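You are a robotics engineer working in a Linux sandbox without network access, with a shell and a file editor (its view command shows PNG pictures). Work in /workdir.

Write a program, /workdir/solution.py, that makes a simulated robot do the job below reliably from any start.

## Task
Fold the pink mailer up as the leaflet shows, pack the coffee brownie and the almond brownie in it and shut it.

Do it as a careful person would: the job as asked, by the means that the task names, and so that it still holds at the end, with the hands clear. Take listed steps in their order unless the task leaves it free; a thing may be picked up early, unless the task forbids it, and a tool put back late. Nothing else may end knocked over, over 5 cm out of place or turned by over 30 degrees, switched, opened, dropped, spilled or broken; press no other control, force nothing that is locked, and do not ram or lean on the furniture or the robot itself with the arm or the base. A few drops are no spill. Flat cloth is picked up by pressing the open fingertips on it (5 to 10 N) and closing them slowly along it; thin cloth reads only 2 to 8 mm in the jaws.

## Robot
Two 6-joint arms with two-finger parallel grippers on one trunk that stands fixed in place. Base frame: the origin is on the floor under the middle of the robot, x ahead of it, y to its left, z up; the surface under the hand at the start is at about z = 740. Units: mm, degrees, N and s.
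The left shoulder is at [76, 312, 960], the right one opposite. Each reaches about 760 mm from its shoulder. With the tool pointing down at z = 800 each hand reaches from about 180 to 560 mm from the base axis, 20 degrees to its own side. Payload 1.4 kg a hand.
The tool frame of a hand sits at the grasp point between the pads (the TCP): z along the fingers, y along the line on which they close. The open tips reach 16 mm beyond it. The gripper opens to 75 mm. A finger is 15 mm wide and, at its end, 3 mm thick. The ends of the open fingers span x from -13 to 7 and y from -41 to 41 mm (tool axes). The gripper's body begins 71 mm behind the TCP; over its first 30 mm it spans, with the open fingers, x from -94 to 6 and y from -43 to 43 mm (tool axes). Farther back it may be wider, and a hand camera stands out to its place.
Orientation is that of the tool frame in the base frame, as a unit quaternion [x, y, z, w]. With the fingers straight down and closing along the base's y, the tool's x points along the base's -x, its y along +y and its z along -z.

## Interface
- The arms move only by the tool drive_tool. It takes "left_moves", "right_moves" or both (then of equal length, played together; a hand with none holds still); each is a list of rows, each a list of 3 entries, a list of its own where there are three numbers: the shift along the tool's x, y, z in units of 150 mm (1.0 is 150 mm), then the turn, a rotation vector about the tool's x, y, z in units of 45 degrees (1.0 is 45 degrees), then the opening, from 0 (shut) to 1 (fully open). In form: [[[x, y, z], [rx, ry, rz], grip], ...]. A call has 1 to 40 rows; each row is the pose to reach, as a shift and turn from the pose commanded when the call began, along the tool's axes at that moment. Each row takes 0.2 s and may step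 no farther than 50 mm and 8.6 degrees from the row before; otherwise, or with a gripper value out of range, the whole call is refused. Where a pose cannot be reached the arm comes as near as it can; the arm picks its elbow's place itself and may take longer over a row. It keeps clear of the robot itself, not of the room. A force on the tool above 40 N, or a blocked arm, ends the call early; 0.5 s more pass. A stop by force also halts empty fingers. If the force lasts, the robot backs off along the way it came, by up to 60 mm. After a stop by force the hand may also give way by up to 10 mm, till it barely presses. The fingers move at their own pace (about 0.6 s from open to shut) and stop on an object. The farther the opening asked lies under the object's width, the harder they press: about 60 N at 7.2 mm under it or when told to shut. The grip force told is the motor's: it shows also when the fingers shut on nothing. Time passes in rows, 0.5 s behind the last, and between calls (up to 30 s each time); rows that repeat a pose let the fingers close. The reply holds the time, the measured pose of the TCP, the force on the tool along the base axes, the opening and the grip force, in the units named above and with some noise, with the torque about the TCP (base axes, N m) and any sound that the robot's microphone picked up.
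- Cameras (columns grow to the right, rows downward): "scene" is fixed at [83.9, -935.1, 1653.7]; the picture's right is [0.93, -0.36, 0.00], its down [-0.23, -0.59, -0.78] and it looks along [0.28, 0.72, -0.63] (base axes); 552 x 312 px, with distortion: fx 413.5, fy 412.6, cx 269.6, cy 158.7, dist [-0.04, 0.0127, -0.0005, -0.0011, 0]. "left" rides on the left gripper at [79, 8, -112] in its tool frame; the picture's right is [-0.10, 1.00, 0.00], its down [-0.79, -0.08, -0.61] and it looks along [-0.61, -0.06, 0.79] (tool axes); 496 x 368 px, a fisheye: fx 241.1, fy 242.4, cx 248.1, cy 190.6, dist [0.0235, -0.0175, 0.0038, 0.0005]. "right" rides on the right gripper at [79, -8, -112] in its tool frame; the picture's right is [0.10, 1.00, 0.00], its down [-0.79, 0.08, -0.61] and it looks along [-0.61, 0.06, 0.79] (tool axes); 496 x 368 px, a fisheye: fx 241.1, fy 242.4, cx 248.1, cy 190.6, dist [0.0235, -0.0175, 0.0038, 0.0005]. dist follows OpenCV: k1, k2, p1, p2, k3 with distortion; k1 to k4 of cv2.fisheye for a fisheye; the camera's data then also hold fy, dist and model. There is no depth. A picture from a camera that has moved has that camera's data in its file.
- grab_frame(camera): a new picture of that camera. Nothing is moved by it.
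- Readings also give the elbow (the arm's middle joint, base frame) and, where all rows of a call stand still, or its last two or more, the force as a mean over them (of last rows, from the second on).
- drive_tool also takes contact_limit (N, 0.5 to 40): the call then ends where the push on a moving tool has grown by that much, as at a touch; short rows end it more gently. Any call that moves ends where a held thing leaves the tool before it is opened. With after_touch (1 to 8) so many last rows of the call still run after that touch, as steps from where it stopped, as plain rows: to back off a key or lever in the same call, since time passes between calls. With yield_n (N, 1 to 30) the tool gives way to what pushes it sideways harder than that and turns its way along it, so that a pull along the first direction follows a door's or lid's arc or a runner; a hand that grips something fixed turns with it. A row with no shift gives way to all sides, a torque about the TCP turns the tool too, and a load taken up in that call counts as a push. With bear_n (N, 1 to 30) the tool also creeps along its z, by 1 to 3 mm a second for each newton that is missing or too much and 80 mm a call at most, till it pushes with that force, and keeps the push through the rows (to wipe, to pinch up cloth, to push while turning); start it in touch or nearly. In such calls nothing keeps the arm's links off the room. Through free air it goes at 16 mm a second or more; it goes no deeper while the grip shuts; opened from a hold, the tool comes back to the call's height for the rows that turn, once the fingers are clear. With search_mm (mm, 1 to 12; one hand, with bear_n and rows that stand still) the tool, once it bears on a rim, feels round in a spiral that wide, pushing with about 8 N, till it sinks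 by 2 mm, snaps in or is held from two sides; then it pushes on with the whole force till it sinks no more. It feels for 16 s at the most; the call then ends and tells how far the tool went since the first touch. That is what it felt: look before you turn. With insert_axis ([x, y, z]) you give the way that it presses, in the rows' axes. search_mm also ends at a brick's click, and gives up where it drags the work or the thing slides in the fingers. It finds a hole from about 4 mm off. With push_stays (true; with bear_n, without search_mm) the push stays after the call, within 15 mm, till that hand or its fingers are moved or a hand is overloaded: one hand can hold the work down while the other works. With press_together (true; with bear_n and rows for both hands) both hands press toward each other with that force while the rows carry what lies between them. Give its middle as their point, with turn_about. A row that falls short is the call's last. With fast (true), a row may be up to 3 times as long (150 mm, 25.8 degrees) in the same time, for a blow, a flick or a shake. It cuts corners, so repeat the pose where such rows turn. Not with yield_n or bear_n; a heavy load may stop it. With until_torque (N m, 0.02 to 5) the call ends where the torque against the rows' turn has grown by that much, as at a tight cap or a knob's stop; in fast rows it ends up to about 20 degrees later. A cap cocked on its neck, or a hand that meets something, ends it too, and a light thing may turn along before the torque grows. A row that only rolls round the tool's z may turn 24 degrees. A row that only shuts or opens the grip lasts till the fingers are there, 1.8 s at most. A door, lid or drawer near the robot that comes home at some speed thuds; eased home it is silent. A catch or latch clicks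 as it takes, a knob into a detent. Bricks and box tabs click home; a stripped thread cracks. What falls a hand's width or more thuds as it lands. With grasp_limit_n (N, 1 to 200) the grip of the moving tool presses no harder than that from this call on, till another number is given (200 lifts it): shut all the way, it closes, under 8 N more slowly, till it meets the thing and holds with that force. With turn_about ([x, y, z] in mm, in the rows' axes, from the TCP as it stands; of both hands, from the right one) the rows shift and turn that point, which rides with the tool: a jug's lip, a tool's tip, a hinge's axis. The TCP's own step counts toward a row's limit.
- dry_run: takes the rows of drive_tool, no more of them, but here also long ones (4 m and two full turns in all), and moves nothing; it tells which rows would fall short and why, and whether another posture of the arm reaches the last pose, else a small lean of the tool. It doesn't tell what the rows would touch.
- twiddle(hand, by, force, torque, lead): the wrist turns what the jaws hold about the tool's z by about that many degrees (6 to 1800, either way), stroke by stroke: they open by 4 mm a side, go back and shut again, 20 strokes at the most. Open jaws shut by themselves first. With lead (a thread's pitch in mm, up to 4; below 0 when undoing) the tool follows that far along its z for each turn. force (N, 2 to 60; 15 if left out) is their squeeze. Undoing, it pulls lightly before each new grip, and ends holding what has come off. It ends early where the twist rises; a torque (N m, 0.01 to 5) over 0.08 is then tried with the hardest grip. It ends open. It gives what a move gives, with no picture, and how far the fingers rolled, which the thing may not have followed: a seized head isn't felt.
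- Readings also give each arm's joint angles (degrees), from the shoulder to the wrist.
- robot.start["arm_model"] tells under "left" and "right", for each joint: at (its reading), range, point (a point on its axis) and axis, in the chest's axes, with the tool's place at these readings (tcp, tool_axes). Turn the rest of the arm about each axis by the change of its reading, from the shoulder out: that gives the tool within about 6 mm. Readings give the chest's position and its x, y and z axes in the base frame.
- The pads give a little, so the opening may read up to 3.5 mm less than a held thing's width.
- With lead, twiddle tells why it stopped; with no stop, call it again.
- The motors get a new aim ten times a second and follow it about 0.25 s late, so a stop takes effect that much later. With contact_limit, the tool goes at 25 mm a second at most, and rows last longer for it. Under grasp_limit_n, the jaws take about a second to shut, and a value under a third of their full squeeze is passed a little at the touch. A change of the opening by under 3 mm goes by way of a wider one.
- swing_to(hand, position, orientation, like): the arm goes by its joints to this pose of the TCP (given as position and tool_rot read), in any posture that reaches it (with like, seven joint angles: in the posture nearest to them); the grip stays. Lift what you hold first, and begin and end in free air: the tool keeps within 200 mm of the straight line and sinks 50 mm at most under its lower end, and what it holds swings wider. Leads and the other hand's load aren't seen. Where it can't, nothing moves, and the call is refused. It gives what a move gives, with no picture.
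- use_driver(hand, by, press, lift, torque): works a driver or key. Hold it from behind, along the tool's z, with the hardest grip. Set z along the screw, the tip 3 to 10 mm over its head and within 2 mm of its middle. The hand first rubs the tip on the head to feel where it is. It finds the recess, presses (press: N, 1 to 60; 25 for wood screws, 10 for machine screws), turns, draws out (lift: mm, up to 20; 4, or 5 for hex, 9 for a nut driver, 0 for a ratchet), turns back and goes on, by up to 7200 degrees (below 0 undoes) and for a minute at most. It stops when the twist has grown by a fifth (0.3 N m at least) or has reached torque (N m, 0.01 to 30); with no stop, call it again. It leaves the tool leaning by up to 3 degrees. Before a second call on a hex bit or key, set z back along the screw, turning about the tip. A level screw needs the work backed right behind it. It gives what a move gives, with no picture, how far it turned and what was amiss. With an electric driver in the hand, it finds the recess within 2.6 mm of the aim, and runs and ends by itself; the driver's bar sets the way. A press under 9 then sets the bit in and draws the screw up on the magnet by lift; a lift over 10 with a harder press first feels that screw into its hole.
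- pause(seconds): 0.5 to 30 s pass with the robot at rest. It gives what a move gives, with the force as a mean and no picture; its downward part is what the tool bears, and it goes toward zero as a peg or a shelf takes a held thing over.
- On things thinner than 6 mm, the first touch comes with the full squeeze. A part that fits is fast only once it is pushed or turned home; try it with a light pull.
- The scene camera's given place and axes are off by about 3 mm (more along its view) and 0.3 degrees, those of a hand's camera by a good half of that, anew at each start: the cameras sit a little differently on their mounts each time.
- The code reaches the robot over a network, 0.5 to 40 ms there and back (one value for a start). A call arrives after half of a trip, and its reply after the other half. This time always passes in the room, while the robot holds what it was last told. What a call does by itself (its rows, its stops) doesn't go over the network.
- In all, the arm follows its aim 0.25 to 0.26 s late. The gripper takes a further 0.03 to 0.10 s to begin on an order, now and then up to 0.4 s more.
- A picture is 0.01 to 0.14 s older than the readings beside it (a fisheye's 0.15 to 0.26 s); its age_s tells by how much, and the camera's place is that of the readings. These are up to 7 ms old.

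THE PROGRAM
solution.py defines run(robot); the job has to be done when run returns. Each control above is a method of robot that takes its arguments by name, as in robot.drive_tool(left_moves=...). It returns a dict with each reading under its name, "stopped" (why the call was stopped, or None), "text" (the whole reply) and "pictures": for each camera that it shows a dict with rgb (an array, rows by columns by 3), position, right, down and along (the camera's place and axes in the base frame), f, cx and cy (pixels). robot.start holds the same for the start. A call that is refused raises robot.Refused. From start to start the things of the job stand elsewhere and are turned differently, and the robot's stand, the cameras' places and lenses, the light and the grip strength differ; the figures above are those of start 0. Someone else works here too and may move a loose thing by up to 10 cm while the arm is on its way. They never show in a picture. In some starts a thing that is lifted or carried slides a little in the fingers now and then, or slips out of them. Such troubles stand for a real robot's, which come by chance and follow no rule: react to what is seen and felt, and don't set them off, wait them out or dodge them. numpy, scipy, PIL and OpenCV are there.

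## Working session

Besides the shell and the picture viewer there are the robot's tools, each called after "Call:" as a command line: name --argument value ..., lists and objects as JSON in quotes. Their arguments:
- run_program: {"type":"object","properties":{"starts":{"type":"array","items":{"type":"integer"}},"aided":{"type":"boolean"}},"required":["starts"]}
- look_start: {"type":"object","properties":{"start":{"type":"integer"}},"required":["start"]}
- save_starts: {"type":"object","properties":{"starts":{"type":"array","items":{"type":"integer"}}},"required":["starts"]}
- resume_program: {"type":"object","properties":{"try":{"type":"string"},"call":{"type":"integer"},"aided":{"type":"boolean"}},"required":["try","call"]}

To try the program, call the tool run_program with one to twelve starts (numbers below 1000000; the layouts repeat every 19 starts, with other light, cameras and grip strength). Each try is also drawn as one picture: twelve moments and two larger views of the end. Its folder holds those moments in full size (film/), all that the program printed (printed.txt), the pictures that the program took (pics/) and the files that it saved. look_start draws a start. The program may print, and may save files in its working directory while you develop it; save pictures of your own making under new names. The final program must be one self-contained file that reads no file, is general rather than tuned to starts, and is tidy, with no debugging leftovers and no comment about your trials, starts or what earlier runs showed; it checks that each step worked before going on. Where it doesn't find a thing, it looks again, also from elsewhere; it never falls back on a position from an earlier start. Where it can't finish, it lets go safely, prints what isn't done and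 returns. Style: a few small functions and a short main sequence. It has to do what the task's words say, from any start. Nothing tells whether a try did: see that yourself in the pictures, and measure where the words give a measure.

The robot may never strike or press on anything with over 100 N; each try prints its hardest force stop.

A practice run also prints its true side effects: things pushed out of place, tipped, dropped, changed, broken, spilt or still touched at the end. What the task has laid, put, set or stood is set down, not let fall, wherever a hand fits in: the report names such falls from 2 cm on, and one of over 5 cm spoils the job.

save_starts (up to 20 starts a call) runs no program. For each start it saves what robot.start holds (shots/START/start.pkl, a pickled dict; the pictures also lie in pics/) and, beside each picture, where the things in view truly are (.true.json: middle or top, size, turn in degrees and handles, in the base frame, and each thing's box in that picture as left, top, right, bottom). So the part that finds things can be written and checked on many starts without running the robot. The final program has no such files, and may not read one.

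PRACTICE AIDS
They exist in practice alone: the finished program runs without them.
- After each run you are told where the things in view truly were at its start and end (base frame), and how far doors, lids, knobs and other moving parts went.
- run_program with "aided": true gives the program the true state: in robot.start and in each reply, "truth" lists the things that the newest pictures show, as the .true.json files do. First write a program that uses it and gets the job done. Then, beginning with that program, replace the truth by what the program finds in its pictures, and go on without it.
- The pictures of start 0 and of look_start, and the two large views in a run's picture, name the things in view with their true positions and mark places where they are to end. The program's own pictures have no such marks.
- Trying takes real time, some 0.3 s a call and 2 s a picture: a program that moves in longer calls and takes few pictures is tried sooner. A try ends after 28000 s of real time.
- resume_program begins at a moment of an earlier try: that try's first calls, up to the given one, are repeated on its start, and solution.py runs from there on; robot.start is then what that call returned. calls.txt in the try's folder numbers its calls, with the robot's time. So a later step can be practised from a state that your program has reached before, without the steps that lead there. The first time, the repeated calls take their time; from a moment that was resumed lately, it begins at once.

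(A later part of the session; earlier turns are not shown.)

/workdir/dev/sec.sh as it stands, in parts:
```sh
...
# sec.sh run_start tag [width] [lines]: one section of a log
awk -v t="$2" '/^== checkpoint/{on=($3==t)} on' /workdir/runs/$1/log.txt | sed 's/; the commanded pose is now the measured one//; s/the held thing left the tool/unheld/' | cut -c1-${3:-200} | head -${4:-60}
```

```bash
cd /workdir; awk '/checkpoint pack_both/,0' runs/056_start50/log.txt | cut -c1-220 | head -120
```

```text
== checkpoint pack_both call 484 t=1096.6
#489 almond true None got [ 323. -491.   97.] mark 0.39
#493 almond true None got [ 325.  -491.    98.5] mark 0.36
#495 gripped:  | r tip(500,-53,9) off(0,0,0) F(0,0,0) g40
#496 lifted:  | r tip(504,-44,33) off(4,9,9) F(0,0,-4) g40
#502 down:  | r tip(3,27,14) off(4,-3,0) F(-1,1,-3) g40
#508 fit 0.94 at (441,-2,-97) F=88 B=82 Lid=0 Rfe=90 Rbe=90 Ro=90 Rr=90 Ri=90 Lfe=90 Lbe=90 Lo=90 Lr=90 Li=90
#517 coffee true None got [383. 441.   0.] almond area 4400; mark 0.41
#521 coffee true None got [381. 440.   0.] mark 0.35
#523 gripped:  | l tip(-431,-121,8) off(0,-3,-1) F(0,0,0) g40
#524 lifted:  | l tip(-435,-113,29) off(-4,5,4) F(0,0,-1) g40
#528 down:  | l tip(-2,-22,10) off(-2,-3,-4) F(0,0,-1) g40
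#534 fit 0.96 at (440,-2,-96) F=88 B=83 Lid=-1 Rfe=90 Rbe=90 Ro=90 Rr=90 Ri=90 Lfe=90 Lbe=90 Lo=90 Lr=90 Li=90
== checkpoint shut_lid call 538 t=1204.8
   . coffee area 5036
#543 fit 0.95 at (442,-2,-97) F=88 B=83 Lid=-1 Rfe=90 Rbe=90 Ro=90 Rr=90 Ri=90 Lfe=90 Lbe=90 Lo=90 Lr=90 Li=90
#549 rim 8 3 0:  | r tip(91,-40,72) off(-4,2,6) F(0,1,-6) g9
#550 carried:  | r tip(90,-40,72) off(-4,3,6) F(0,1,-5) g9
#551 free:  | r tip(92,-61,158) off(-3,1,3) F(1,0,-1) g34
#556 fit 0.97 at (462,-1,-92) F=88 B=82 Lid=-0 Rfe=90 Rbe=90 Ro=90 Rr=90 Ri=90 Lfe=90 Lbe=90 Lo=90 Lr=90 Li=90
#561 gripped 2.3 2.3:  | l tip(-107,72,129) off(-1,3,-3) F(0,-1,1) g2 | r tip(105,71,132) off(-4,2,2) F(1,0,0) g2
#562 lowered:  | l tip(-89,-2,99) off(-2,-4,1) F(1,6,-3) g2 | r tip(83,0,101) off(-3,-3,2) F(0,4,-3) g2
#563 left the wing:  | r tip(223,-65,132) off(3,10,2) F(1,-3,2) g30
#566 on tuck: 
#567 left the wing:  | l tip(-222,-67,133) off(-3,7,3) F(0,-2,1) g30
#573 propped:  | l tip(-91,-47,63) off(-6,-5,1) F(4,2,-15) g0
#580 bend 100 [ 0.  -0.4 -2. ]:  | l tip(-92,-44,62) off(-7,-3,0) F(4,2,-14) g0 | r tip(11,-22,117) off(0,-3,0) F(0,1,-2) g61
#581 tuck folded:  | r tip(15,-9,99) off(5,-9,-12) F(0,0,-1) g24
#582 unpropped:  | l tip(-174,-37,93) off(-5,5,-2) F(1,-1,0) g0
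#583 steered 3.2:  | l tip(-174,-41,93) off(-6,0,-2) F(2,0,-1) g0 | r tip(13,-14,77) off(2,0,4) F(-1,2,-6) g24
#584 pressed:  | r tip(10,-43,70) off(0,8,4) F(0,-1,-8) g71
#585 lid free:  | r tip(4,-45,132) off(-5,7,7) F(0,-1,-2) g72
#591 fit 0.91 at (434,-14,-95) F=88 B=88 Lid=88 Tk=4 Rfe=90 Rbe=90 Rw=89 Ro=90 Rr=90 Ri=90 Lfe=90 Lbe=90 Lw=89 Lo=90 Lr=90 Li=90
#591 fit 0.72 at (416,-6,-118) F=88 B=88 Lid=78 Tk=72 Rfe=90 Rbe=90 Rw=89 Ro=90 Rr=90 Ri=90 Lfe=90 Lbe=90 Lw=89 Lo=90 Lr=90 Li=90
#591 fit 0.91 at (431,-12,-96) F=88 B=86 Lid=90 Tk=8 Rfe=90 Rbe=90 Rw=89 Ro=90 Rr=90 Ri=90 Lfe=90 Lbe=90 Lw=89 Lo=90 Lr=90 Li=90
#591 fit 0.65 at (406,11,-1) F=88 B=95 Lid=115 Tk=16 Rfe=90 Rbe=90 Rw=89 Ro=90 Rr=90 Ri=90 Lfe=90 Lbe=90 Lw=89 Lo=90 Lr=90 Li=90
#591 fit 0.89 at (430,-15,-96) F=88 B=84 Lid=90 Tk=11 Rfe=90 Rbe=90 Rw=89 Ro=90 Rr=90 Ri=90 Lfe=90 Lbe=90 Lw=89 Lo=90 Lr=90 Li=90
#591 fit 0.91 at (433,-12,-95) F=88 B=87 Lid=90 Tk=2 Rfe=90 Rbe=90 Rw=89 Ro=90 Rr=90 Ri=90 Lfe=90 Lbe=90 Lw=89 Lo=90 Lr=90 Li=90
#591 fit 0.86 at (426,-11,-96) F=88 B=80 Lid=94 Tk=11 Rfe=90 Rbe=90 Rw=89 Ro=90 Rr=90 Ri=90 Lfe=90 Lbe=90 Lw=89 Lo=90 Lr=90 Li=90
#591 fit 0.72 at (415,-5,-124) F=88 B=88 Lid=81 Tk=75 Rfe=90 Rbe=90 Rw=89 Ro=90 Rr=90 Ri=90 Lfe=90 Lbe=90 Lw=89 Lo=90 Lr=90 Li=90
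#591 fit 0.34 at (541,-18,-173) F=88 B=102 Lid=84 Tk=98 Rfe=90 Rbe=90 Rw=2 Ro=90 Rr=90 Ri=90 Lfe=90 Lbe=90 Lw=89 Lo=90 Lr=90 Li=90
#591 fit 0.33 at (541,-3,5) F=88 B=53 Lid=114 Tk=88 Rfe=90 Rbe=90 Rw=89 Ro=90 Rr=90 Ri=90 Lfe=90 Lbe=90 Lo=90 Lr=90 Li=90
#591 fit 0.90 at (431,-12,-96) F=88 B=86 Lid=89 Tk=10 Rfe=90 Rbe=90 Rw=89 Ro=90 Rr=90 Ri=90 Lfe=90 Lbe=90 Lw=89 Lo=90 Lr=90 Li=90
#591 fit 0.90 at (431,-12,-96) F=88 B=86 Lid=89 Tk=10 Rfe=90 Rbe=90 Rw=89 Ro=90 Rr=90 Ri=90 Lfe=90 Lbe=90 Lw=89 Lo=90 Lr=90 Li=90
#591 fit 0.83 at (422,-10,-96) F=88 B=76 Lid=98 Tk=9 Rfe=90 Rbe=90 Rw=89 Ro=90 Rr=90 Ri=90 Lfe=90 Lbe=90 Lw=89 Lo=90 Lr=90 Li=90
#596 fit 0.92 at (434,-13,-96) F=88 B=87 Lid=90 Tk=4 Rfe=90 Rbe=90 Rw=89 Ro=90 Rr=90 Ri=90 Lfe=90 Lbe=90 Lw=89 Lo=90 Lr=90 Li=90
#599 lid raised:  | r tip(60,-19,150) off(1,1,-3) F(0,0,1) g0
#606 fit 0.79 at (444,-7,-94) F=88 B=89 Lid=30 Tk=40 Rfe=90 Rbe=90 Rw=89 Ro=90 Rr=90 Ri=90 Lfe=90 Lbe=90 Lw=89 Lo=90 Lr=90 Li=90
#606 fit 0.79 at (444,-7,-94) F=88 B=88 Lid=32 Tk=36 Rfe=90 Rbe=90 Rw=89 Ro=90 Rr=90 Ri=90 Lfe=90 Lbe=90 Lw=89 Lo=90 Lr=90 Li=90
#606 fit 0.79 at (444,-7,-94) F=88 B=88 Lid=32 Tk=36 Rfe=90 Rbe=90 Rw=89 Ro=90 Rr=90 Ri=90 Lfe=90 Lbe=90 Lw=89 Lo=90 Lr=90 Li=90
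#606 fit 0.79 at (444,-7,-94) F=88 B=88 Lid=32 Tk=36 Rfe=90 Rbe=90 Rw=89 Ro=90 Rr=90 Ri=90 Lfe=90 Lbe=90 Lw=89 Lo=90 Lr=90 Li=90
#606 fit 0.80 at (445,-11,-94) F=88 B=90 Lid=31 Tk=34 Rfe=90 Rbe=90 Rw=89 Ro=90 Rr=90 Ri=90 Lfe=90 Lbe=90 Lw=89 Lo=90 Lr=90 Li=90
#606 fit 0.80 at (445,-11,-94) F=88 B=90 Lid=31 Tk=34 Rfe=90 Rbe=90 Rw=89 Ro=90 Rr=90 Ri=90 Lfe=90 Lbe=90 Lw=89 Lo=90 Lr=90 Li=90
#606 fit 0.57 at (453,-186,-89) F=88 B=99 Lid=10 Tk=43 Rfe=90 Rbe=90 Rw=89 Ro=90 Rr=90 Ri=90 Lfe=90 Lbe=90 Lw=89 Lo=90 Lr=90 Li=90
#606 fit 0.37 at (535,-4,-119) F=88 B=135 Lid=36 Tk=12 Rfe=90 Rbe=90 Rw=36 Ro=90 Rr=90 Ri=90 Lfe=90 Lbe=90 Lw=90 Lo=90 Lr=90 Li=90
#606 fit 0.78 at (445,-12,-93) F=88 B=90 Lid=28 Tk=44 Rfe=90 Rbe=90 Rw=89 Ro=90 Rr=90 Ri=90 Lfe=90 Lbe=90 Lw=89 Lo=90 Lr=90 Li=90
#606 fit 0.78 at (445,-12,-93) F=88 B=90 Lid=28 Tk=44 Rfe=90 Rbe=90 Rw=89 Ro=90 Rr=90 Ri=90 Lfe=90 Lbe=90 Lw=89 Lo=90 Lr=90 Li=90
#606 fit 0.81 at (443,-9,-93) F=88 B=88 Lid=34 Tk=27 Rfe=90 Rbe=90 Rw=90 Ro=90 Rr=90 Ri=90 Lfe=90 Lbe=90 Lw=89 Lo=90 Lr=90 Li=90
#606 fit 0.81 at (443,-9,-93) F=88 B=88 Lid=34 Tk=27 Rfe=90 Rbe=90 Rw=90 Ro=90 Rr=90 Ri=90 Lfe=90 Lbe=90 Lw=89 Lo=90 Lr=90 Li=90
#606 fit 0.81 at (443,-9,-93) F=88 B=88 Lid=34 Tk=27 Rfe=90 Rbe=90 Rw=90 Ro=90 Rr=90 Ri=90 Lfe=90 Lbe=90 Lw=89 Lo=90 Lr=90 Li=90
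#611 fit 0.83 at (443,-9,-94) F=88 B=88 Lid=36 Tk=18 Rfe=90 Rbe=90 Rw=90 Ro=90 Rr=90 Ri=90 Lfe=90 Lbe=90 Lw=89 Lo=90 Lr=90 Li=90
#611 fit 0.83 at (443,-9,-94) F=88 B=88 Lid=36 Tk=18 Rfe=90 Rbe=90 Rw=90 Ro=90 Rr=90 Ri=90 Lfe=90 Lbe=90 Lw=89 Lo=90 Lr=90 Li=90
#611 fit 0.83 at (443,-9,-94) F=88 B=88 Lid=36 Tk=18 Rfe=90 Rbe=90 Rw=90 Ro=90 Rr=90 Ri=90 Lfe=90 Lbe=90 Lw=89 Lo=90 Lr=90 Li=90
#611 fit 0.83 at (443,-9,-94) F=88 B=88 Lid=36 Tk=18 Rfe=90 Rbe=90 Rw=90 Ro=90 Rr=90 Ri=90 Lfe=90 Lbe=90 Lw=89 Lo=90 Lr=90 Li=90
#611 fit 0.82 at (444,-9,-94) F=88 B=88 Lid=35 Tk=25 Rfe=90 Rbe=90 Rw=90 Ro=90 Rr=90 Ri=90 Lfe=90 Lbe=90 Lw=89 Lo=90 Lr=90 Li=90
#611 fit 0.82 at (444,-9,-94) F=88 B=88 Lid=35 Tk=25 Rfe=90 Rbe=90 Rw=90 Ro=90 Rr=90 Ri=90 Lfe=90 Lbe=90 Lw=89 Lo=90 Lr=90 Li=90
#611 fit 0.60 at (451,-183,-91) F=88 B=100 Lid=8 Tk=34 Rfe=90 Rbe=90 Rw=90 Ro=90 Rr=90 Ri=90 Lfe=90 Lbe=90 Lw=89 Lo=90 Lr=90 Li=90
#611 fit 0.39 at (541,-14,-114) F=88 B=142 Lid=32 Tk=23 Rfe=90 Rbe=90 Rw=27 Ro=90 Rr=90 Ri=90 Lfe=90 Lbe=90 Lw=110 Lo=90 Lr=90 Li=90
#611 fit 0.84 at (444,-7,-93) F=88 B=89 Lid=36 Tk=16 Rfe=90 Rbe=90 Rw=90 Ro=90 Rr=90 Ri=90 Lfe=90 Lbe=90 Lw=89 Lo=90 Lr=90 Li=90
#611 fit 0.84 at (444,-7,-93) F=88 B=89 Lid=36 Tk=16 Rfe=90 Rbe=90 Rw=90 Ro=90 Rr=90 Ri=90 Lfe=90 Lbe=90 Lw=89 Lo=90 Lr=90 Li=90
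#611 fit 0.83 at (444,-9,-93) F=88 B=89 Lid=34 Tk=25 Rfe=90 Rbe=90 Rw=90 Ro=90 Rr=90 Ri=90 Lfe=90 Lbe=90 Lw=89 Lo=90 Lr=90 Li=90
#611 fit 0.83 at (444,-9,-93) F=88 B=89 Lid=34 Tk=25 Rfe=90 Rbe=90 Rw=90 Ro=90 Rr=90 Ri=90 Lfe=90 Lbe=90 Lw=89 Lo=90 Lr=90 Li=90
#611 fit 0.83 at (444,-9,-93) F=88 B=89 Lid=34 Tk=25 Rfe=90 Rbe=90 Rw=90 Ro=90 Rr=90 Ri=90 Lfe=90 Lbe=90 Lw=89 Lo=90 Lr=90 Li=90
#616 fit 0.85 at (443,-8,-94) F=88 B=88 Lid=39 Tk=4 Rfe=90 Rbe=90 Rw=90 Ro=90 Rr=90 Ri=90 Lfe=90 Lbe=90 Lw=89 Lo=90 Lr=90 Li=90
#620 on tuck: 
#626 propped:  | l tip(-90,-45,62) off(-2,-5,0) F(2,2,-13) g0
#633 bend 100 [ 0.  -0.5 -2.8]:  | r tip(10,-19,116) off(0,-1,-1) F(0,0,-1) g61
#634 tuck folded:  | r tip(15,-7,101) off(5,-8,-10) F(0,0,-1) g24
#635 unpropped:  | l tip(-174,-34,94) off(-3,6,-1) F(1,-1,0) g0
#636 steered 3.2:  | l tip(-174,-39,94) off(-4,2,-1) F(1,0,0) g0 | r tip(19,-18,77) off(7,-3,4) F(-3,6,-8) g24
#637 pressed:  | r tip(11,-47,71) off(2,4,5) F(-1,-1,-9) g72
#638 lid free:  | r tip(5,-44,131) off(-5,8,6) F(0,-1,-2) g72
#644 fit 0.92 at (427,-18,-94) F=88 B=88 Lid=90 Tk=3 Rfe=90 Rbe=90 Rw=89 Ro=90 Rr=90 Ri=90 Lfe=90 Lbe=90 Lw=89 Lo=90 Lr=90 Li=90
#644 fit 0.91 at (425,-19,-94) F=88 B=86 Lid=90 Tk=10 Rfe=90 Rbe=90 Rw=89 Ro=90 Rr=90 Ri=90 Lfe=90 Lbe=90 Lw=89 Lo=90 Lr=90 Li=90
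#644 fit 0.91 at (425,-19,-94) F=88 B=86 Lid=90 Tk=10 Rfe=90 Rbe=90 Rw=89 Ro=90 Rr=90 Ri=90 Lfe=90 Lbe=90 Lw=89 Lo=90 Lr=90 Li=90
#644 fit 0.90 at (423,-19,-94) F=88 B=84 Lid=91 Tk=13 Rfe=90 Rbe=90 Rw=89 Ro=90 Rr=90 Ri=90 Lfe=90 Lbe=90 Lw=89 Lo=90 Lr=90 Li=90
#644 fit 0.92 at (428,-22,-94) F=88 B=88 Lid=88 Tk=4 Rfe=90 Rbe=90 Rw=89 Ro=90 Rr=90 Ri=90 Lfe=90 Lbe=90 Lw=89 Lo=90 Lr=90 Li=90
#644 fit 0.92 at (428,-22,-94) F=88 B=88 Lid=88 Tk=4 Rfe=90 Rbe=90 Rw=89 Ro=90 Rr=90 Ri=90 Lfe=90 Lbe=90 Lw=89 Lo=90 Lr=90 Li=90
#644 fit 0.90 at (423,-19,-94) F=88 B=85 Lid=90 Tk=13 Rfe=90 Rbe=90 Rw=89 Ro=90 Rr=90 Ri=90 Lfe=90 Lbe=90 Lw=89 Lo=90 Lr=90 Li=90
#644 fit 0.71 at (408,-10,-116) F=88 B=87 Lid=81 Tk=74 Rfe=90 Rbe=90 Rw=89 Ro=90 Rr=90 Ri=90 Lfe=90 Lbe=90 Lw=89 Lo=90 Lr=90 Li=90
#644 fit 0.92 at (427,-20,-94) F=88 B=87 Lid=89 Tk=7 Rfe=90 Rbe=90 Rw=89 Ro=90 Rr=90 Ri=90 Lfe=90 Lbe=90 Lw=89 Lo=90 Lr=90 Li=90
#644 fit 0.92 at (427,-20,-94) F=88 B=87 Lid=89 Tk=7 Rfe=90 Rbe=90 Rw=89 Ro=90 Rr=90 Ri=90 Lfe=90 Lbe=90 Lw=89 Lo=90 Lr=90 Li=90
#644 fit 0.71 at (410,-13,-116) F=88 B=88 Lid=80 Tk=74 Rfe=90 Rbe=90 Rw=89 Ro=90 Rr=90 Ri=90 Lfe=90 Lbe=90 Lw=89 Lo=90 Lr=90 Li=90
#644 fit 0.92 at (427,-20,-94) F=88 B=87 Lid=89 Tk=7 Rfe=90 Rbe=90 Rw=89 Ro=90 Rr=90 Ri=90 Lfe=90 Lbe=90 Lw=89 Lo=90 Lr=90 Li=90
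#644 fit 0.88 at (421,-19,-94) F=88 B=82 Lid=94 Tk=10 Rfe=90 Rbe=90 Rw=89 Ro=90 Rr=90 Ri=90 Lfe=90 Lbe=90 Lw=89 Lo=90 Lr=90 Li=90
#649 fit 0.94 at (428,-21,-94) F=88 B=88 Lid=88 Tk=4 Rfe=90 Rbe=90 Rw=89 Ro=90 Rr=90 Ri=90 Lfe=90 Lbe=90 Lw=89 Lo=90 Lr=90 Li=90
#655 lid raised:  | r tip(60,-22,151) off(1,-1,-3) F(-1,0,0) g0
#662 fit 0.78 at (440,-13,-90) F=88 B=89 Lid=106 Tk=58 Rfe=90 Rbe=90 Rw=89 Ro=90 Rr=90 Ri=90 Lfe=90 Lbe=90 Lw=89 Lo=90 Lr=90 Li=90
#662 fit 0.77 at (440,-13,-90) F=88 B=88 Lid=107 Tk=57 Rfe=90 Rbe=90 Rw=89 Ro=90 Rr=90 Ri=90 Lfe=90 Lbe=90 Lw=89 Lo=90 Lr=90 Li=90
#662 fit 0.77 at (440,-13,-90) F=88 B=88 Lid=107 Tk=57 Rfe=90 Rbe=90 Rw=89 Ro=90 Rr=90 Ri=90 Lfe=90 Lbe=90 Lw=89 Lo=90 Lr=90 Li=90
#662 fit 0.77 at (440,-13,-90) F=88 B=88 Lid=107 Tk=57 Rfe=90 Rbe=90 Rw=89 Ro=90 Rr=90 Ri=90 Lfe=90 Lbe=90 Lw=89 Lo=90 Lr=90 Li=90
#662 fit 0.45 at (463,-189,-84) F=88 B=100 Lid=16 Tk=59 Rfe=90 Rbe=90 Rw=89 Ro=90 Rr=90 Ri=90 Lfe=90 Lbe=90 Lw=89 Lo=90 Lr=90 Li=90
#662 fit 0.45 at (463,-189,-84) F=88 B=100 Lid=16 Tk=59 Rfe=90 Rbe=90 Rw=89 Ro=90 Rr=90 Ri=90 Lfe=90 Lbe=90 Lw=89 Lo=90 Lr=90 Li=90
#662 fit 0.15 at (532,-138,-44) F=88 B=126 Lid=12 Tk=54 Rfe=90 Rbe=90 Rw=89 Ro=90 Rr=90 Ri=90 Lfe=90 Lbe=90 Lw=90 Lo=90 Lr=90 Li=90
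#662 fit 0.33 at (530,-5,-120) F=88 B=135 Lid=38 Tk=11 Rfe=90 Rbe=90 Rw=35 Ro=90 Rr=90 Ri=90 Lfe=90 Lbe=90 Lw=90 Lo=90 Lr=90 Li=90
#662 fit 0.77 at (440,-12,-89) F=88 B=89 Lid=108 Tk=56 Rfe=90 Rbe=90 Rw=90 Ro=90 Rr=90 Ri=90 Lfe=90 Lbe=90 Lw=89 Lo=90 Lr=90 Li=90
#662 fit 0.38 at (541,9,-54) F=88 B=142 Lid=36 Tk=21 Rfe=90 Rbe=90 Rw=114 Ro=90 Rr=90 Ri=90 Lfe=90 Lbe=90 Lw=12 Lo=90 Lr=90 Li=90
#662 fit 0.78 at (440,-12,-90) F=88 B=90 Lid=107 Tk=56 Rfe=90 Rbe=90 Rw=90 Ro=90 Rr=90 Ri=90 Lfe=90 Lbe=90 Lw=89 Lo=90 Lr=90 Li=90
#662 fit 0.78 at (440,-12,-90) F=88 B=90 Lid=107 Tk=56 Rfe=90 Rbe=90 Rw=90 Ro=90 Rr=90 Ri=90 Lfe=90 Lbe=90 Lw=89 Lo=90 Lr=90 Li=90
#662 fit 0.78 at (440,-12,-90) F=88 B=90 Lid=107 Tk=56 Rfe=90 Rbe=90 Rw=90 Ro=90 Rr=90 Ri=90 Lfe=90 Lbe=90 Lw=89 Lo=90 Lr=90 Li=90
#667 fit 0.41 at (540,12,-55) F=88 B=143 Lid=36 Tk=9 Rfe=90 Rbe=90 Rw=114 Ro=90 Rr=90 Ri=90 Lfe=90 Lbe=90 Lw=10 Lo=90 Lr=90 Li=90
#667 fit 0.33 at (566,-51,-92) F=88 B=149 Lid=27 Tk=4 Rfe=90 Rbe=90 Rw=122 Ro=90 Rr=90 Ri=90 Lfe=90 Lbe=90 Lw=2 Lo=90 Lr=90 Li=90
#667 fit 0.41 at (540,12,-55) F=88 B=143 Lid=36 Tk=9 Rfe=90 Rbe=90 Rw=114 Ro=90 Rr=90 Ri=90 Lfe=90 Lbe=90 Lw=10 Lo=90 Lr=90 Li=90
#667 fit 0.41 at (540,12,-55) F=88 B=143 Lid=36 Tk=9 Rfe=90 Rbe=90 Rw=114 Ro=90 Rr=90 Ri=90 Lfe=90 Lbe=90 Lw=10 Lo=90 Lr=90 Li=90
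#667 fit 0.32 at (566,-42,-92) F=88 B=158 Lid=21 Tk=10 Rfe=90 Rbe=90 Rw=122 Ro=90 Rr=90 Ri=90 Lfe=90 Lbe=90 Lw=-6 Lo=90 Lr=90 Li=90
#667 fit 0.42 at (540,8,-56) F=88 B=142 Lid=34 Tk=8 Rfe=90 Rbe=90 Rw=114 Ro=90 Rr=90 Ri=90 Lfe=90 Lbe=90 Lw=12 Lo=90 Lr=90 Li=90
#667 fit 0.52 at (555,-114,-30) F=88 B=128 Lid=56 Tk=27 Rfe=90 Rbe=90 Rw=114 Ro=90 Rr=90 Ri=90 Lfe=90 Lbe=90 Lw=-6 Lo=90 Lr=90 Li=90
#667 fit 0.42 at (550,-90,-116) F=88 B=160 Lid=18 Tk=6 Rfe=90 Rbe=90 Rw=117 Ro=90 Rr=90 Ri=90 Lfe=90 Lbe=90 Lw=96 Lo=90 Lr=90 Li=90
#667 fit 0.42 at (540,8,-56) F=88 B=142 Lid=36 Tk=9 Rfe=90 Rbe=90 Rw=114 Ro=90 Rr=90 Ri=90 Lfe=90 Lbe=90 Lw=12 Lo=90 Lr=90 Li=90
#667 fit 0.42 at (540,8,-56) F=88 B=142 Lid=36 Tk=9 Rfe=90 Rbe=90 Rw=114 Ro=90 Rr=90 Ri=90 Lfe=90 Lbe=90 Lw=12 Lo=90 Lr=90 Li=90
```

```bash
cd /workdir; cat runs/056_start52/log.txt | cut -c1-260 | grep -v "slid " | head -90
```

```text
== checkpoint calibrate call 0 t=0.0
#5 fit 0.97 at (470,233,143) 
#5 almond true None got [ 474.  -237.   124.5] mark 0.35
#5 coffee true None got [440.  544.   91.5] mark 0.29
   . 393/413; l 2; 361/392; l 5; 380/409; l 7; 60/82; 401/425; l 11; 226/244; l 13; 274/298; l 14; 387/424; l 18; 369/401; l 25; 546/575; r 2; 493/517; r 2; 375/415; r 4; 470/481; r 6; 373/395; r 7; 337/358; r 14; 324/341; r 15; 217/235; r 17; 386/408; r 23
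#82 fit 0.97 at (470,233,143) 
#82 almond true None got [ 475. -238.  123.] mark 0.35
#82 coffee true None got [441.  544.   91.5] mark 0.29
== checkpoint clear_table call 82 t=155.6
#86 almond true None got [ 477.  -239.   124.5] mark 0.38
#89 almond true None got [ 478.  -236.   124.5] mark 0.39
#91 gripped:  | r tip(-287,369,8) off(2,-2,-1) F(0,0,1) g40
#92 lifted:  | r tip(-286,370,22) off(2,-1,-2) F(0,0,2) g40
  #93 STOPPED stopped in row 4 (right hand): the held thing left the tool; the commanded pose is now the measured one @ clear_away:15<clear_table:2<steps:3
#97 down:  | r tip(-333,591,3) off(8,-1,-5) F(-1,0,0) g0
#101 almond true None got [ 470.  -238.   121.5] mark 0.28
#107 almond true None got [ 477.  -235.   124.5] mark 0.39
#112 gripped:  | r tip(-291,365,10) off(-3,-4,-1) F(0,1,1) g40
#113 lifted:  | r tip(-287,368,24) off(-1,-2,-1) F(0,0,2) g40
#118 down:  | r tip(-332,592,10) off(9,-1,1) F(-1,0,-3) g40
#122 almond true None got [ 375.  -441.    -1.5] mark 0.39
#125 coffee true None got [437. 551.  90.] mark 0.64
#131 fit 0.98 at (470,235,143) 
== checkpoint begin_back call 131 t=256.1
#156 fit 0.97 at (439,16,-177) 
#156 stroke [ -20. -260.   62.] did [ -31.3 -219.3   40.3] gain 1.11: 
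#172 fit 0.98 at (428,6,-150) 
#172 stroke [-20.  -17.4  62. ] did [-10.7 -10.1  26.8] gain 2.06: 
#191 fit 0.98 at (389,-1,-108) 
#191 stroke [-42.9 -11.4  62. ] did [-38.8  -7.   41.6] gain 1.29: 
#204 fit 0.98 at (386,3,-102) 
#204 stroke [14.   1.9 18.7] did [-3.2  4.3  6. ] gain 2.20: 
#218 fit 0.97 at (394,-4,-96) 
#218 stroke [29.1 -6.3 18.6] did [ 7.9 -7.1  6.6] gain 2.20: 
#224 closed:  | r tip(112,72,1) off(-6,14,-1) F(1,-2,-8) g59
#225 squeezed:  | r tip(111,72,-1) off(-7,15,-3) F(1,-2,-16) g56
#226 roll 58:  | r tip(111,69,-2) off(-7,5,-3) F(1,-6,-8) g51
#229 opened:  | r tip(101,66,91) off(-17,23,11) F(2,-3,-1) g64
#234 fit 0.98 at (390,-3,-97) 
#240 closed:  | r tip(110,73,1) off(-8,16,-1) F(1,-2,-8) g59
#241 squeezed:  | r tip(110,73,-1) off(-8,15,-3) F(1,-2,-16) g52
#242 roll 58:  | r tip(109,70,-2) off(-9,6,-3) F(1,-7,-8) g51
#245 opened:  | r tip(102,66,93) off(-17,23,13) F(2,-3,-1) g64
#250 fit 0.98 at (386,0,-98) 
#263 fit 0.98 at (400,-1,-95) 
#263 stroke [19.2  0.3  5.9] did [13.8 -0.3  2.9] gain 1.37: 
#269 closed:  | r tip(112,73,1) off(-6,15,-1) F(1,-2,-8) g60
#270 squeezed:  | r tip(111,73,-1) off(-7,15,-3) F(1,-2,-16) g53
#271 roll 58:  | r tip(111,69,-2) off(-7,5,-3) F(1,-6,-8) g52
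#274 opened:  | r tip(101,68,92) off(-18,25,13) F(2,-3,-1) g64
#279 fit 0.98 at (396,2,-97) 
#285 closed:  | r tip(110,74,1) off(-8,16,-1) F(1,-2,-8) g60
#286 squeezed:  | r tip(109,73,0) off(-8,15,-3) F(1,-2,-16) g53
#287 roll 58:  | r tip(110,70,-2) off(-8,6,-3) F(1,-6,-8) g51
#290 opened:  | r tip(99,69,92) off(-19,26,12) F(2,-3,0) g64
#295 fit 0.98 at (394,4,-98) 
#301 closed:  | r tip(109,73,1) off(-8,15,-1) F(1,-2,-8) g59
#302 squeezed:  | r tip(109,73,-1) off(-9,15,-3) F(1,-2,-16) g52
#303 roll 58:  | r tip(108,71,-2) off(-10,6,-3) F(2,-7,-8) g51
#306 opened:  | r tip(99,69,91) off(-19,25,11) F(2,-3,0) g64
#311 fit 0.98 at (390,4,-98) 
#317 closed:  | r tip(109,73,1) off(-8,15,-1) F(1,-2,-8) g59
#318 squeezed:  | r tip(110,72,-1) off(-8,15,-3) F(1,-2,-16) g52
#319 roll 58:  | r tip(109,70,-2) off(-9,5,-3) F(1,-6,-8) g51
#322 opened:  | r tip(98,69,92) off(-20,25,12) F(2,-3,-1) g64
#327 fit 0.98 at (387,6,-99) 
FAILED NotDone('step loosen_back did not bend the card far enough') @ bend:1569<begin_back:1590<steps:1832
wall 985 sim 604.6
```

```bash
cd /workdir; awk '/checkpoint shut_lid/,0' runs/056_start53/log.txt | cut -c1-220 | head -60
```

```text
== checkpoint shut_lid call 434 t=976.5
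   . coffee area 5180
#439 fit 0.97 at (445,-8,-95) F=88 B=85 Lid=-4 Rfe=90 Rbe=90 Ro=90 Rr=90 Ri=90 Lfe=90 Lbe=90 Lo=90 Lr=90 Li=90
#443 gripped 2.3 2.3:  | l tip(-110,68,121) off(-3,-1,-9) F(0,-1,2) g2 | r tip(105,73,133) off(-2,4,2) F(0,0,0) g2
#444 lowered:  | l tip(-89,-4,92) off(-3,-6,-8) F(1,5,-1) g2 | r tip(85,1,103) off(-1,-2,4) F(-1,3,-3) g2
#445 left the wing:  | r tip(223,-64,134) off(4,12,5) F(0,-2,1) g30
#447 on tuck: 
#448 left the wing:  | l tip(-221,-70,129) off(-2,5,0) F(-1,-2,2) g30
#454 propped:  | l tip(-92,-47,62) off(-7,-8,-1) F(4,2,-14) g0
#461 bend 100 [0.  0.5 1.4]:  | l tip(-89,-48,60) off(-4,-8,-3) F(2,2,-13) g0 | r tip(14,-23,111) off(4,-4,-6) F(0,3,-4) g63
  #462 STOPPED stopped in row 16 (right hand): the held thing left the tool; the commanded pose is now the measured one @ fold_tuck:15<close_lid:14<shut_lid:5
#463 tuck folded:  | r tip(15,-6,112) off(5,-7,1) F(-1,2,-5) g25
  #464 STOPPED stopped in row 2 (right hand): the held thing left the tool; the commanded pose is now the measured one @ fold_tuck:17<close_lid:14<shut_lid:5
#465 unpropped:  | l tip(-172,-35,97) off(-3,6,2) F(1,-1,-1) g0
#466 steered 3.2:  | r tip(15,-17,75) off(3,-3,2) F(-1,3,-6) g25
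#467 pressed:  | r tip(11,-38,72) off(2,14,6) F(-1,-2,-9) g72
#468 lid free:  | r tip(4,-42,134) off(-5,10,10) F(0,-1,-3) g72
#474 fit 0.96 at (437,-8,-96) F=88 B=90 Lid=90 Tk=88 Rfe=90 Rbe=90 Rw=89 Ro=90 Rr=90 Ri=90 Lfe=90 Lbe=90 Lw=89 Lo=90 Lr=90 Li=90
== checkpoint end call 474 t=1067.1
wall 1796 sim 1067.1
```

```bash
cd /workdir; cat dev/pics.py; for s in runs/054_start4[0-8] runs/056_*; do echo $s; awk '/checkpoint shut_lid/,0' $s/log.txt | grep -E "propped:|bend 100|tuck folded|steered|pressed" | grep -v unprop | head -6 | sed 's/^#[0-9]* //; s/ tip//g; s/ off/o/g' | tr '\n' ' ' | sed 's/  */ /g' | cut -c1-420; echo; done
```

```text
#!/usr/bin/env python3
"""pics.py run scale cols n1 n2 ... [crop=l,t,r,b]: montage of the program's pictures by call number"""
import sys; sys.path.insert(0,'/workdir/dev')
from util import *
S=pickle.load(open(sorted(glob.glob(f'/workdir/runs/{sys.argv[1]}*'))[0]+'/shots.pkl','rb')); crop=None; ims=[]
for a in sys.argv[4:]:
    if a.startswith('crop='): crop=list(map(int,a[5:].split(',')))
for a in sys.argv[4:]:
    if a.isdigit():
        s=min(S,key=lambda s:abs(s['n']-int(a))); im=s['pic']['rgb'][:,:,::-1].copy()
        if crop and s['cam']=='scene': im=im[crop[1]:crop[3],crop[0]:crop[2]].copy()
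        cv2.putText(im,str(s['n']),(3,12),0,0.4,(0,255,255),1); ims.append(im)
mont(ims,float(sys.argv[2]),int(sys.argv[3]))
runs/054_start40
propped: | l(-89,-49,60)o(-4,-9,-2) F(3,2,-13) g0 bend 100 [0. 1.4 0.5]: | r(11,-20,114)o(1,-2,-3) F(0,2,-4) g61 tuck folded: | r(12,-1,112)o(2,-1,1) F(0,0,-4) g24 steered 3.2: | l(-170,-37,99)o(-2,3,5) F(2,0,-2) g0 | r(12,-14,75)o(1,0,2) F(0,1,-4) g25 pressed: | r(9,-35,67)o(0,16,1) F(0,-2,-7) g72 

runs/054_start41
propped: | l(-89,-42,62)o(-4,-2,-2) F(2,1,-13) g0 bend 100 [0. 1.8 0.4]: | r(14,-23,116)o(4,-4,-1) F(-1,2,-5) g61 tuck folded: | r(15,-3,112)o(5,-4,1) F(-1,1,-5) g25 steered 3.2: | l(-171,-41,92)o(-1,-1,-3) F(0,0,1) g0 | r(16,-17,72)o(5,-3,-1) F(-1,3,-5) g25 pressed: | r(12,-37,65)o(3,15,0) F(-1,-2,-7) g72 

runs/054_start42
propped: | l(-91,-42,61)o(-4,-4,-1) F(2,1,-13) g0 bend 100 [ 0. -0. -0.2]: | r(14,-19,112)o(4,-1,-5) F(0,2,-3) g60 tuck folded: | r(14,-3,112)o(4,-3,1) F(-1,1,-4) g24 steered 3.2: | l(-173,-41,91)o(-2,-2,-4) F(0,0,1) g0 | r(15,-16,75)o(3,-2,2) F(-1,3,-6) g25 pressed: | r(12,-37,65)o(3,14,0) F(-1,-2,-7) g72 

runs/054_start43
propped: | l(-89,-41,62)o(-1,-2,0) F(0,1,-12) g0 bend 100 [0. 0.7 0.4]: | r(12,-21,119)o(2,-2,2) F(0,3,-5) g60 tuck folded: | r(12,-2,115)o(2,-2,3) F(-1,1,-5) g25 steered 3.2: | l(-175,-39,93)o(-4,0,-1) F(1,0,0) g0 | r(14,-19,72)o(4,-5,-1) F(-1,3,-5) g25 pressed: | r(11,-40,65)o(1,11,-1) F(0,-2,-6) g72 

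runs/054_start44
propped: | l(-87,-48,61)o(-1,-9,-1) F(1,2,-13) g0 bend 100 [ 0. 0.5 -0.3]: | r(12,-23,117)o(2,-4,0) F(0,2,-4) g61 tuck folded: | r(11,-6,115)o(1,-7,3) F(0,2,-5) g25 steered 3.2: | l(-170,-37,98)o(-2,4,3) F(1,0,-1) g0 | r(12,-18,69)o(1,-4,-4) F(0,1,-3) g25 pressed: | r(9,-39,66)o(0,13,0) F(0,-2,-7) g72 

runs/054_start45
propped: | l(-91,-48,59)o(-5,-8,-3) F(3,2,-14) g0 bend 100 [0. 0.2 0.6]: | r(13,-21,116)o(3,-3,-1) F(0,3,-4) g60 tuck folded: | r(12,-6,114)o(3,-7,3) F(-1,2,-5) g24 steered 3.2: | l(-171,-42,96)o(-2,-1,3) F(2,1,-2) g0 | r(13,-17,72)o(2,-4,-2) F(-1,2,-4) g25 pressed: | r(9,-38,66)o(0,14,0) F(0,-2,-7) g72 

runs/054_start46
propped: | l(-88,-50,62)o(-3,-10,-1) F(3,2,-14) g0 bend 100 [ 0. -1.4 1.8]: | r(13,-26,114)o(3,-7,-3) F(0,5,-3) g62 tuck folded: | r(14,-15,113)o(4,-15,2) F(-1,4,-7) g25 steered 3.2: | l(-174,-36,99)o(-6,5,4) F(3,0,-2) g0 | r(16,-18,65)o(5,-5,-9) F(0,0,-2) g25 pressed: | r(11,-38,65)o(3,15,0) F(-1,-2,-7) g72 

runs/054_start47
propped: | l(-88,-41,60)o(-3,-1,-3) F(1,0,-12) g0 bend 100 [0. 0.2 0.5]: | r(11,-19,117)o(1,-1,0) F(0,3,-4) g60 tuck folded: | r(12,-2,114)o(2,-3,3) F(-1,1,-5) g24 steered 3.2: | l(-171,-38,100)o(-2,3,6) F(2,0,-2) g0 | r(13,-17,73)o(1,-3,0) F(-1,2,-5) g25 pressed: | r(10,-38,67)o(1,14,1) F(0,-2,-7) g72 

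runs/054_start48
propped: | l(-90,-43,58)o(-4,-5,-6) F(1,1,-12) g0 bend 100 [0. 0.1 0.1]: | r(12,-18,116)o(2,1,-1) F(0,2,-3) g60 tuck folded: | r(13,-2,113)o(3,-3,2) F(-1,1,-5) g24 steered 3.2: | l(-174,-39,91)o(-6,1,-5) F(2,0,1) g0 | r(15,-17,75)o(3,-3,2) F(-1,3,-6) g25 pressed: | r(9,-35,68)o(0,17,2) F(0,-2,-8) g72 

runs/056_start50
propped: | l(-91,-47,63)o(-6,-5,1) F(4,2,-15) g0 bend 100 [ 0. -0.4 -2. ]: | l(-92,-44,62)o(-7,-3,0) F(4,2,-14) g0 | r(11,-22,117)o(0,-3,0) F(0,1,-2) g61 tuck folded: | r(15,-9,99)o(5,-9,-12) F(0,0,-1) g24 steered 3.2: | l(-174,-41,93)o(-6,0,-2) F(2,0,-1) g0 | r(13,-14,77)o(2,0,4) F(-1,2,-6) g24 pressed: | r(10,-43,70)o(0,8,4) F(0,-1,-8) g71 propped: | l(-90,-45,62)o(-2,-5,0) F(2,2,-13) g0 

runs/056_start51
propped: | l(-90,-47,61)o(-4,-7,-2) F(3,2,-13) g0 bend 100 [0. 0.5 0.4]: | r(18,-22,114)o(7,-3,-3) F(-1,3,-4) g61 tuck folded: | l(-87,-47,60)o(-1,-7,-2) F(1,2,-13) g0 | r(18,-3,112)o(8,-4,0) F(-2,1,-5) g24 steered 3.2: | r(18,-16,74)o(7,-2,1) F(-2,3,-6) g25 pressed: | r(13,-37,66)o(3,15,1) F(-1,-2,-7) g72 

runs/056_start52

runs/056_start53
propped: | l(-92,-47,62)o(-7,-8,-1) F(4,2,-14) g0 bend 100 [0. 0.5 1.4]: | l(-89,-48,60)o(-4,-8,-3) F(2,2,-13) g0 | r(14,-23,111)o(4,-4,-6) F(0,3,-4) g63 tuck folded: | r(15,-6,112)o(5,-7,1) F(-1,2,-5) g25 steered 3.2: | r(15,-17,75)o(3,-3,2) F(-1,3,-6) g25 pressed: | r(11,-38,72)o(2,14,6) F(-1,-2,-9) g72 

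runs/056_start54
propped: | l(-88,-46,61)o(-1,-8,-4) F(1,1,-12) g0 bend 100 [ 0. -0.1 0.4]: | r(13,-22,116)o(3,-3,-1) F(0,3,-4) g62 tuck folded: | r(12,-5,115)o(2,-6,4) F(-1,2,-6) g24 steered 3.2: | l(-174,-32,102)o(-3,8,7) F(2,0,-2) g0 | r(13,-17,70)o(2,-3,-3) F(0,1,-4) g24 pressed: | r(9,-40,65)o(0,12,0) F(0,-2,-7) g72 

runs/056_start55
propped: | l(-90,-45,60)o(-4,-6,-3) F(2,1,-13) g0 bend 100 [ 0. -0.3 0. ]: | r(13,-18,112)o(3,0,-5) F(0,2,-2) g64 tuck folded: | r(13,-5,111)o(4,-6,0) F(-1,1,-4) g24 steered 3.2: | l(-171,-42,97)o(-2,-2,3) F(1,1,-1) g0 | r(14,-17,77)o(3,-3,4) F(-1,4,-7) g24 pressed: | r(10,-39,68)o(1,13,2) F(-1,-2,-8) g72 

runs/056_start56
propped: | l(-90,-44,60)o(-4,-4,-3) F(2,1,-12) g0 bend 100 [ 0. -0.2 0.4]: | r(13,-18,115)o(3,0,-2) F(0,3,-3) g61 tuck folded: | r(13,-2,114)o(4,-3,3) F(-1,1,-5) g24 steered 3.2: | l(-169,-37,100)o(-1,3,5) F(1,0,-1) g0 | r(14,-14,76)o(3,-1,3) F(-1,2,-5) g24 pressed: | r(10,-37,67)o(2,15,1) F(-1,-2,-7) g72 

runs/056_start57
propped: | l(-91,-44,60)o(-3,-5,-3) F(1,1,-12) g0 bend 100 [0. 0.6 0.5]: | r(12,-19,114)o(2,-1,-3) F(0,2,-4) g61 tuck folded: | r(12,-4,113)o(2,-4,2) F(-1,1,-5) g24 steered 3.2: | l(-174,-40,94)o(-3,-1,-1) F(2,0,0) g0 | r(12,-16,75)o(2,-2,2) F(-1,2,-5) g24 pressed: | r(9,-37,67)o(0,14,1) F(0,-2,-7) g72 

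runs/056_start58
propped: | l(-89,-44,61)o(-1,-5,-2) F(1,1,-12) g0 bend 100 [0. 0.2 0.3]: | r(13,-19,113)o(3,0,-4) F(0,2,-3) g62 tuck folded: | r(14,-2,113)o(4,-3,2) F(-1,1,-5) g24 steered 3.2: | l(-173,-35,99)o(-3,4,3) F(1,0,-1) g0 | r(13,-16,78)o(3,-1,6) F(-2,4,-7) g24 steered 4.7: | r(13,-18,75)o(3,-2,2) F(-1,3,-7) g24 pressed: | r(11,-37,68)o(1,14,2) F(-1,-2,-7) g72 

runs/056_start62
propped: | l(-90,-49,60)o(-4,-9,-3) F(3,2,-13) g0 bend 100 [0. 0.9 0.1]: | r(12,-22,116)o(2,-4,-1) F(0,2,-4) g61 tuck folded: | r(12,-2,113)o(2,-3,2) F(-1,1,-5) g24 steered 3.2: | l(-171,-39,99)o(-2,2,5) F(2,0,-2) g0 | r(12,-15,74)o(1,-1,1) F(-1,2,-4) g24 pressed: | r(9,-36,67)o(-1,15,1) F(0,-2,-6) g72 

runs/056_start66
propped: | l(-88,-40,62)o(0,-1,-1) F(0,0,-12) g0 bend 100 [ 0. 0.3 -0. ]: | r(11,-20,116)o(1,-2,-1) F(0,2,-3) g65 tuck folded: | r(11,-1,116)o(1,-2,5) F(-1,1,-6) g24 steered 3.2: | l(-174,-33,98)o(-3,7,4) F(1,-1,-1) g0 | r(13,-18,73)o(2,-4,0) F(-1,3,-5) g24 pressed: | r(9,-40,65)o(0,12,0) F(0,-2,-7) g72 

runs/056_start68
propped: | l(-85,-40,62)o(1,0,0) F(0,0,-12) g0 bend 100 [0. 0.9 0. ]: | r(14,-19,117)o(3,0,0) F(-1,2,-4) g64 tuck folded: | r(14,-2,114)o(4,-3,3) F(-1,1,-5) g24 steered 3.2: | l(-167,-37,108)o(3,3,14) F(1,1,-4) g0 | r(14,-19,69)o(3,-5,-3) F(-1,3,-5) g25 pressed: | r(10,-39,66)o(1,13,1) F(0,-2,-7) g72 
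```

```bash
cd /workdir; for s in runs/056_*; do echo $s; grep -E "closed:|squeezed:|roll (58|45|41)" $s/log.txt | sed 's/^#[0-9]* //; s/ tip([^)]*)//g; s/ off/o/g; s/F([^)]*) //g; s/ | / /; s/closed:/\n  /; s/squeezed://' | tr '\n' '~' | sed 's/~ *\([lr]\)o/ \1o/g; s/~roll/ roll/g' | tr '~' '\n' | grep -v '^ *$' | tr '\n' ';' | cut -c1-700; echo; done
```

```text
runs/056_start50
 ro(-2,0,0) g64 ro(-2,0,-1) g59 roll 58:  ro(-2,-5,-5) g55; lo(-2,1,1) g64 lo(-3,0,-1) g63 roll 45:  lo(0,0,1) g57; ro(1,0,1) g63 ro(2,0,0) g61 roll 45:  ro(6,-1,-1) g55; ro(1,2,2) g64 ro(2,1,0) g62 roll 45:  ro(-1,1,1) g57; ro(0,2,2) g63 ro(3,0,0) g58 roll 45:  ro(-1,0,-1) g55; ro(0,-1,2) g64 ro(2,-2,0) g58 roll 45:  ro(-1,-3,-1) g55; ro(1,-2,2) g62 ro(2,-1,1) g61 roll 41:  ro(5,-7,6) g58;

runs/056_start51
 ro(2,-1,-2) g60 ro(3,-1,-5) g59 roll 58:  ro(1,-5,-4) g55; lo(-1,-1,2) g64 lo(-3,-2,1) g62 roll 45:  lo(1,-2,0) g57; ro(-1,0,0) g63 ro(3,-2,-3) g57 roll 45:  ro(-4,0,-2) g57; ro(1,-1,0) g62 ro(2,-4,-2) g58 roll 41:  ro(0,4,-1) g57;

runs/056_start52
 ro(-6,14,-1) g59 ro(-7,15,-3) g56 roll 58:  ro(-7,5,-3) g51; ro(-8,16,-1) g59 ro(-8,15,-3) g52 roll 58:  ro(-9,6,-3) g51; ro(-6,15,-1) g60 ro(-7,15,-3) g53 roll 58:  ro(-7,5,-3) g52; ro(-8,16,-1) g60 ro(-8,15,-3) g53 roll 58:  ro(-8,6,-3) g51; ro(-8,15,-1) g59 ro(-9,15,-3) g52 roll 58:  ro(-10,6,-3) g51; ro(-8,15,-1) g59 ro(-8,15,-3) g52 roll 58:  ro(-9,5,-3) g51;

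runs/056_start53
 ro(1,-3,0) g60 ro(1,-2,-1) g59 roll 58:  ro(1,-4,-4) g52; ro(1,-2,-1) g61 ro(1,-2,-2) g58 roll 58:  ro(1,-4,-2) g55; lo(0,1,-1) g63 lo(-1,0,-2) g61 roll 45:  lo(2,2,-1) g57; ro(0,2,1) g64 ro(1,1,0) g62 roll 45:  ro(-2,1,0) g57; ro(2,0,1) g62 ro(2,-1,0) g62 roll 41:  ro(1,1,1) g58;

runs/056_start54
 ro(-1,0,-2) g60 ro(0,2,-4) g55 roll 58:  ro(0,-5,-4) g51; ro(2,0,-2) g61 ro(2,-1,-4) g61 roll 58:  ro(3,-6,-4) g52; ro(2,-1,-2) g60 ro(3,-2,-4) g60 roll 58:  ro(4,-7,-3) g55; lo(1,0,0) g63 lo(-1,-2,-2) g57 roll 45:  lo(4,1,-2) g57; ro(1,3,1) g63 ro(5,1,-1) g58 roll 45:  ro(-1,3,-1) g57; ro(3,0,0) g62 ro(4,-1,-2) g61 roll 41:  ro(2,3,1) g58;

runs/056_start55
 ro(-1,-2,0) g61 ro(-1,-3,-1) g59 roll 58:  ro(-1,-4,-1) g55; lo(0,-1,-1) g64 lo(-1,-1,-2) g61 roll 45:  lo(3,-1,0) g57; ro(0,-2,0) g64 ro(2,-3,0) g63 roll 45:  ro(-1,-3,0) g57; ro(-1,-1,1) g61 ro(1,0,0) g61 roll 41:  ro(8,-17,11) g59;

runs/056_start56
 ro(-1,-1,1) g60 ro(-2,-2,-1) g59 roll 58:  ro(-1,-4,-2) g55; lo(-2,0,0) g64 lo(-4,0,-1) g59 roll 45:  lo(2,-1,0) g57; ro(0,1,0) g64 ro(3,1,0) g59 roll 45:  ro(-2,0,0) g57; ro(3,0,1) g62 ro(5,0,1) g62 roll 41:  ro(15,-24,14) g58;

runs/056_start57
 ro(1,-3,0) g60 ro(1,-3,-1) g59 roll 58:  ro(1,-4,-1) g55; lo(0,-1,-1) g64 lo(-2,-1,-2) g59 roll 45:  lo(1,-2,-2) g57; ro(1,-1,2) g66 ro(3,-2,0) g64 roll 45:  ro(1,-2,0) g57; ro(2,-1,1) g62 ro(3,-1,0) g61 roll 41:  ro(10,-16,10) g59;

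runs/056_start58
 ro(0,-3,2) g63 ro(0,-3,0) g59 roll 58:  ro(1,-4,-1) g55; lo(1,1,0) g63 lo(-1,0,-1) g59 roll 45:  lo(2,1,-1) g57; ro(-1,-1,2) g64 ro(1,-2,1) g63 roll 45:  ro(-2,-2,1) g57; ro(1,-2,2) g63 ro(1,-2,1) g61 roll 41:  ro(7,-13,9) g58;

runs/056_start62
 ro(-2,-1,0) g60 ro(-2,-2,-2) g60 roll 58:  ro(-2,-3,-2) g55; lo(1,0,0) g63 lo(0,-1,-1) g61 roll 45:  lo(3,1,0) g57; ro(0,0,1) g64 ro(1,-2,-1) g61 roll 45:  ro(-1,0,-1) g57; ro(1,-1,0) g63 ro(2,-3,-2) g61 roll 41:  ro(1,2,0) g58;

runs/056_start66
 ro(0,-1,-3) g59 ro(0,-1,-5) g58 roll 58:  ro(0,-6,-5) g55; lo(0,-1,0) g64 lo(-3,-2,-2) g59 roll 45:  lo(2,0,-1) g57; ro(0,0,0) g65 ro(2,-2,-2) g57 roll 45:  ro(-4,-1,-2) g57; ro(2,1,0) g62 ro(3,-1,-1) g59 roll 41:  ro(1,4,0) g58;

runs/056_start68
 ro(2,0,0) g64 ro(2,2,-2) g55 roll 58:  ro(1,-2,-2) g55; lo(0,-1,1) g64 lo(-3,-2,0) g57 roll 45:  lo(2,0,1) g57; ro(0,-1,1) g63 ro(3,-2,-1) g59 roll 45:  ro(-3,-1,-1) g57; ro(2,1,0) g61 ro(3,-2,-2) g56 roll 41:  ro(1,5,1) g56;
```

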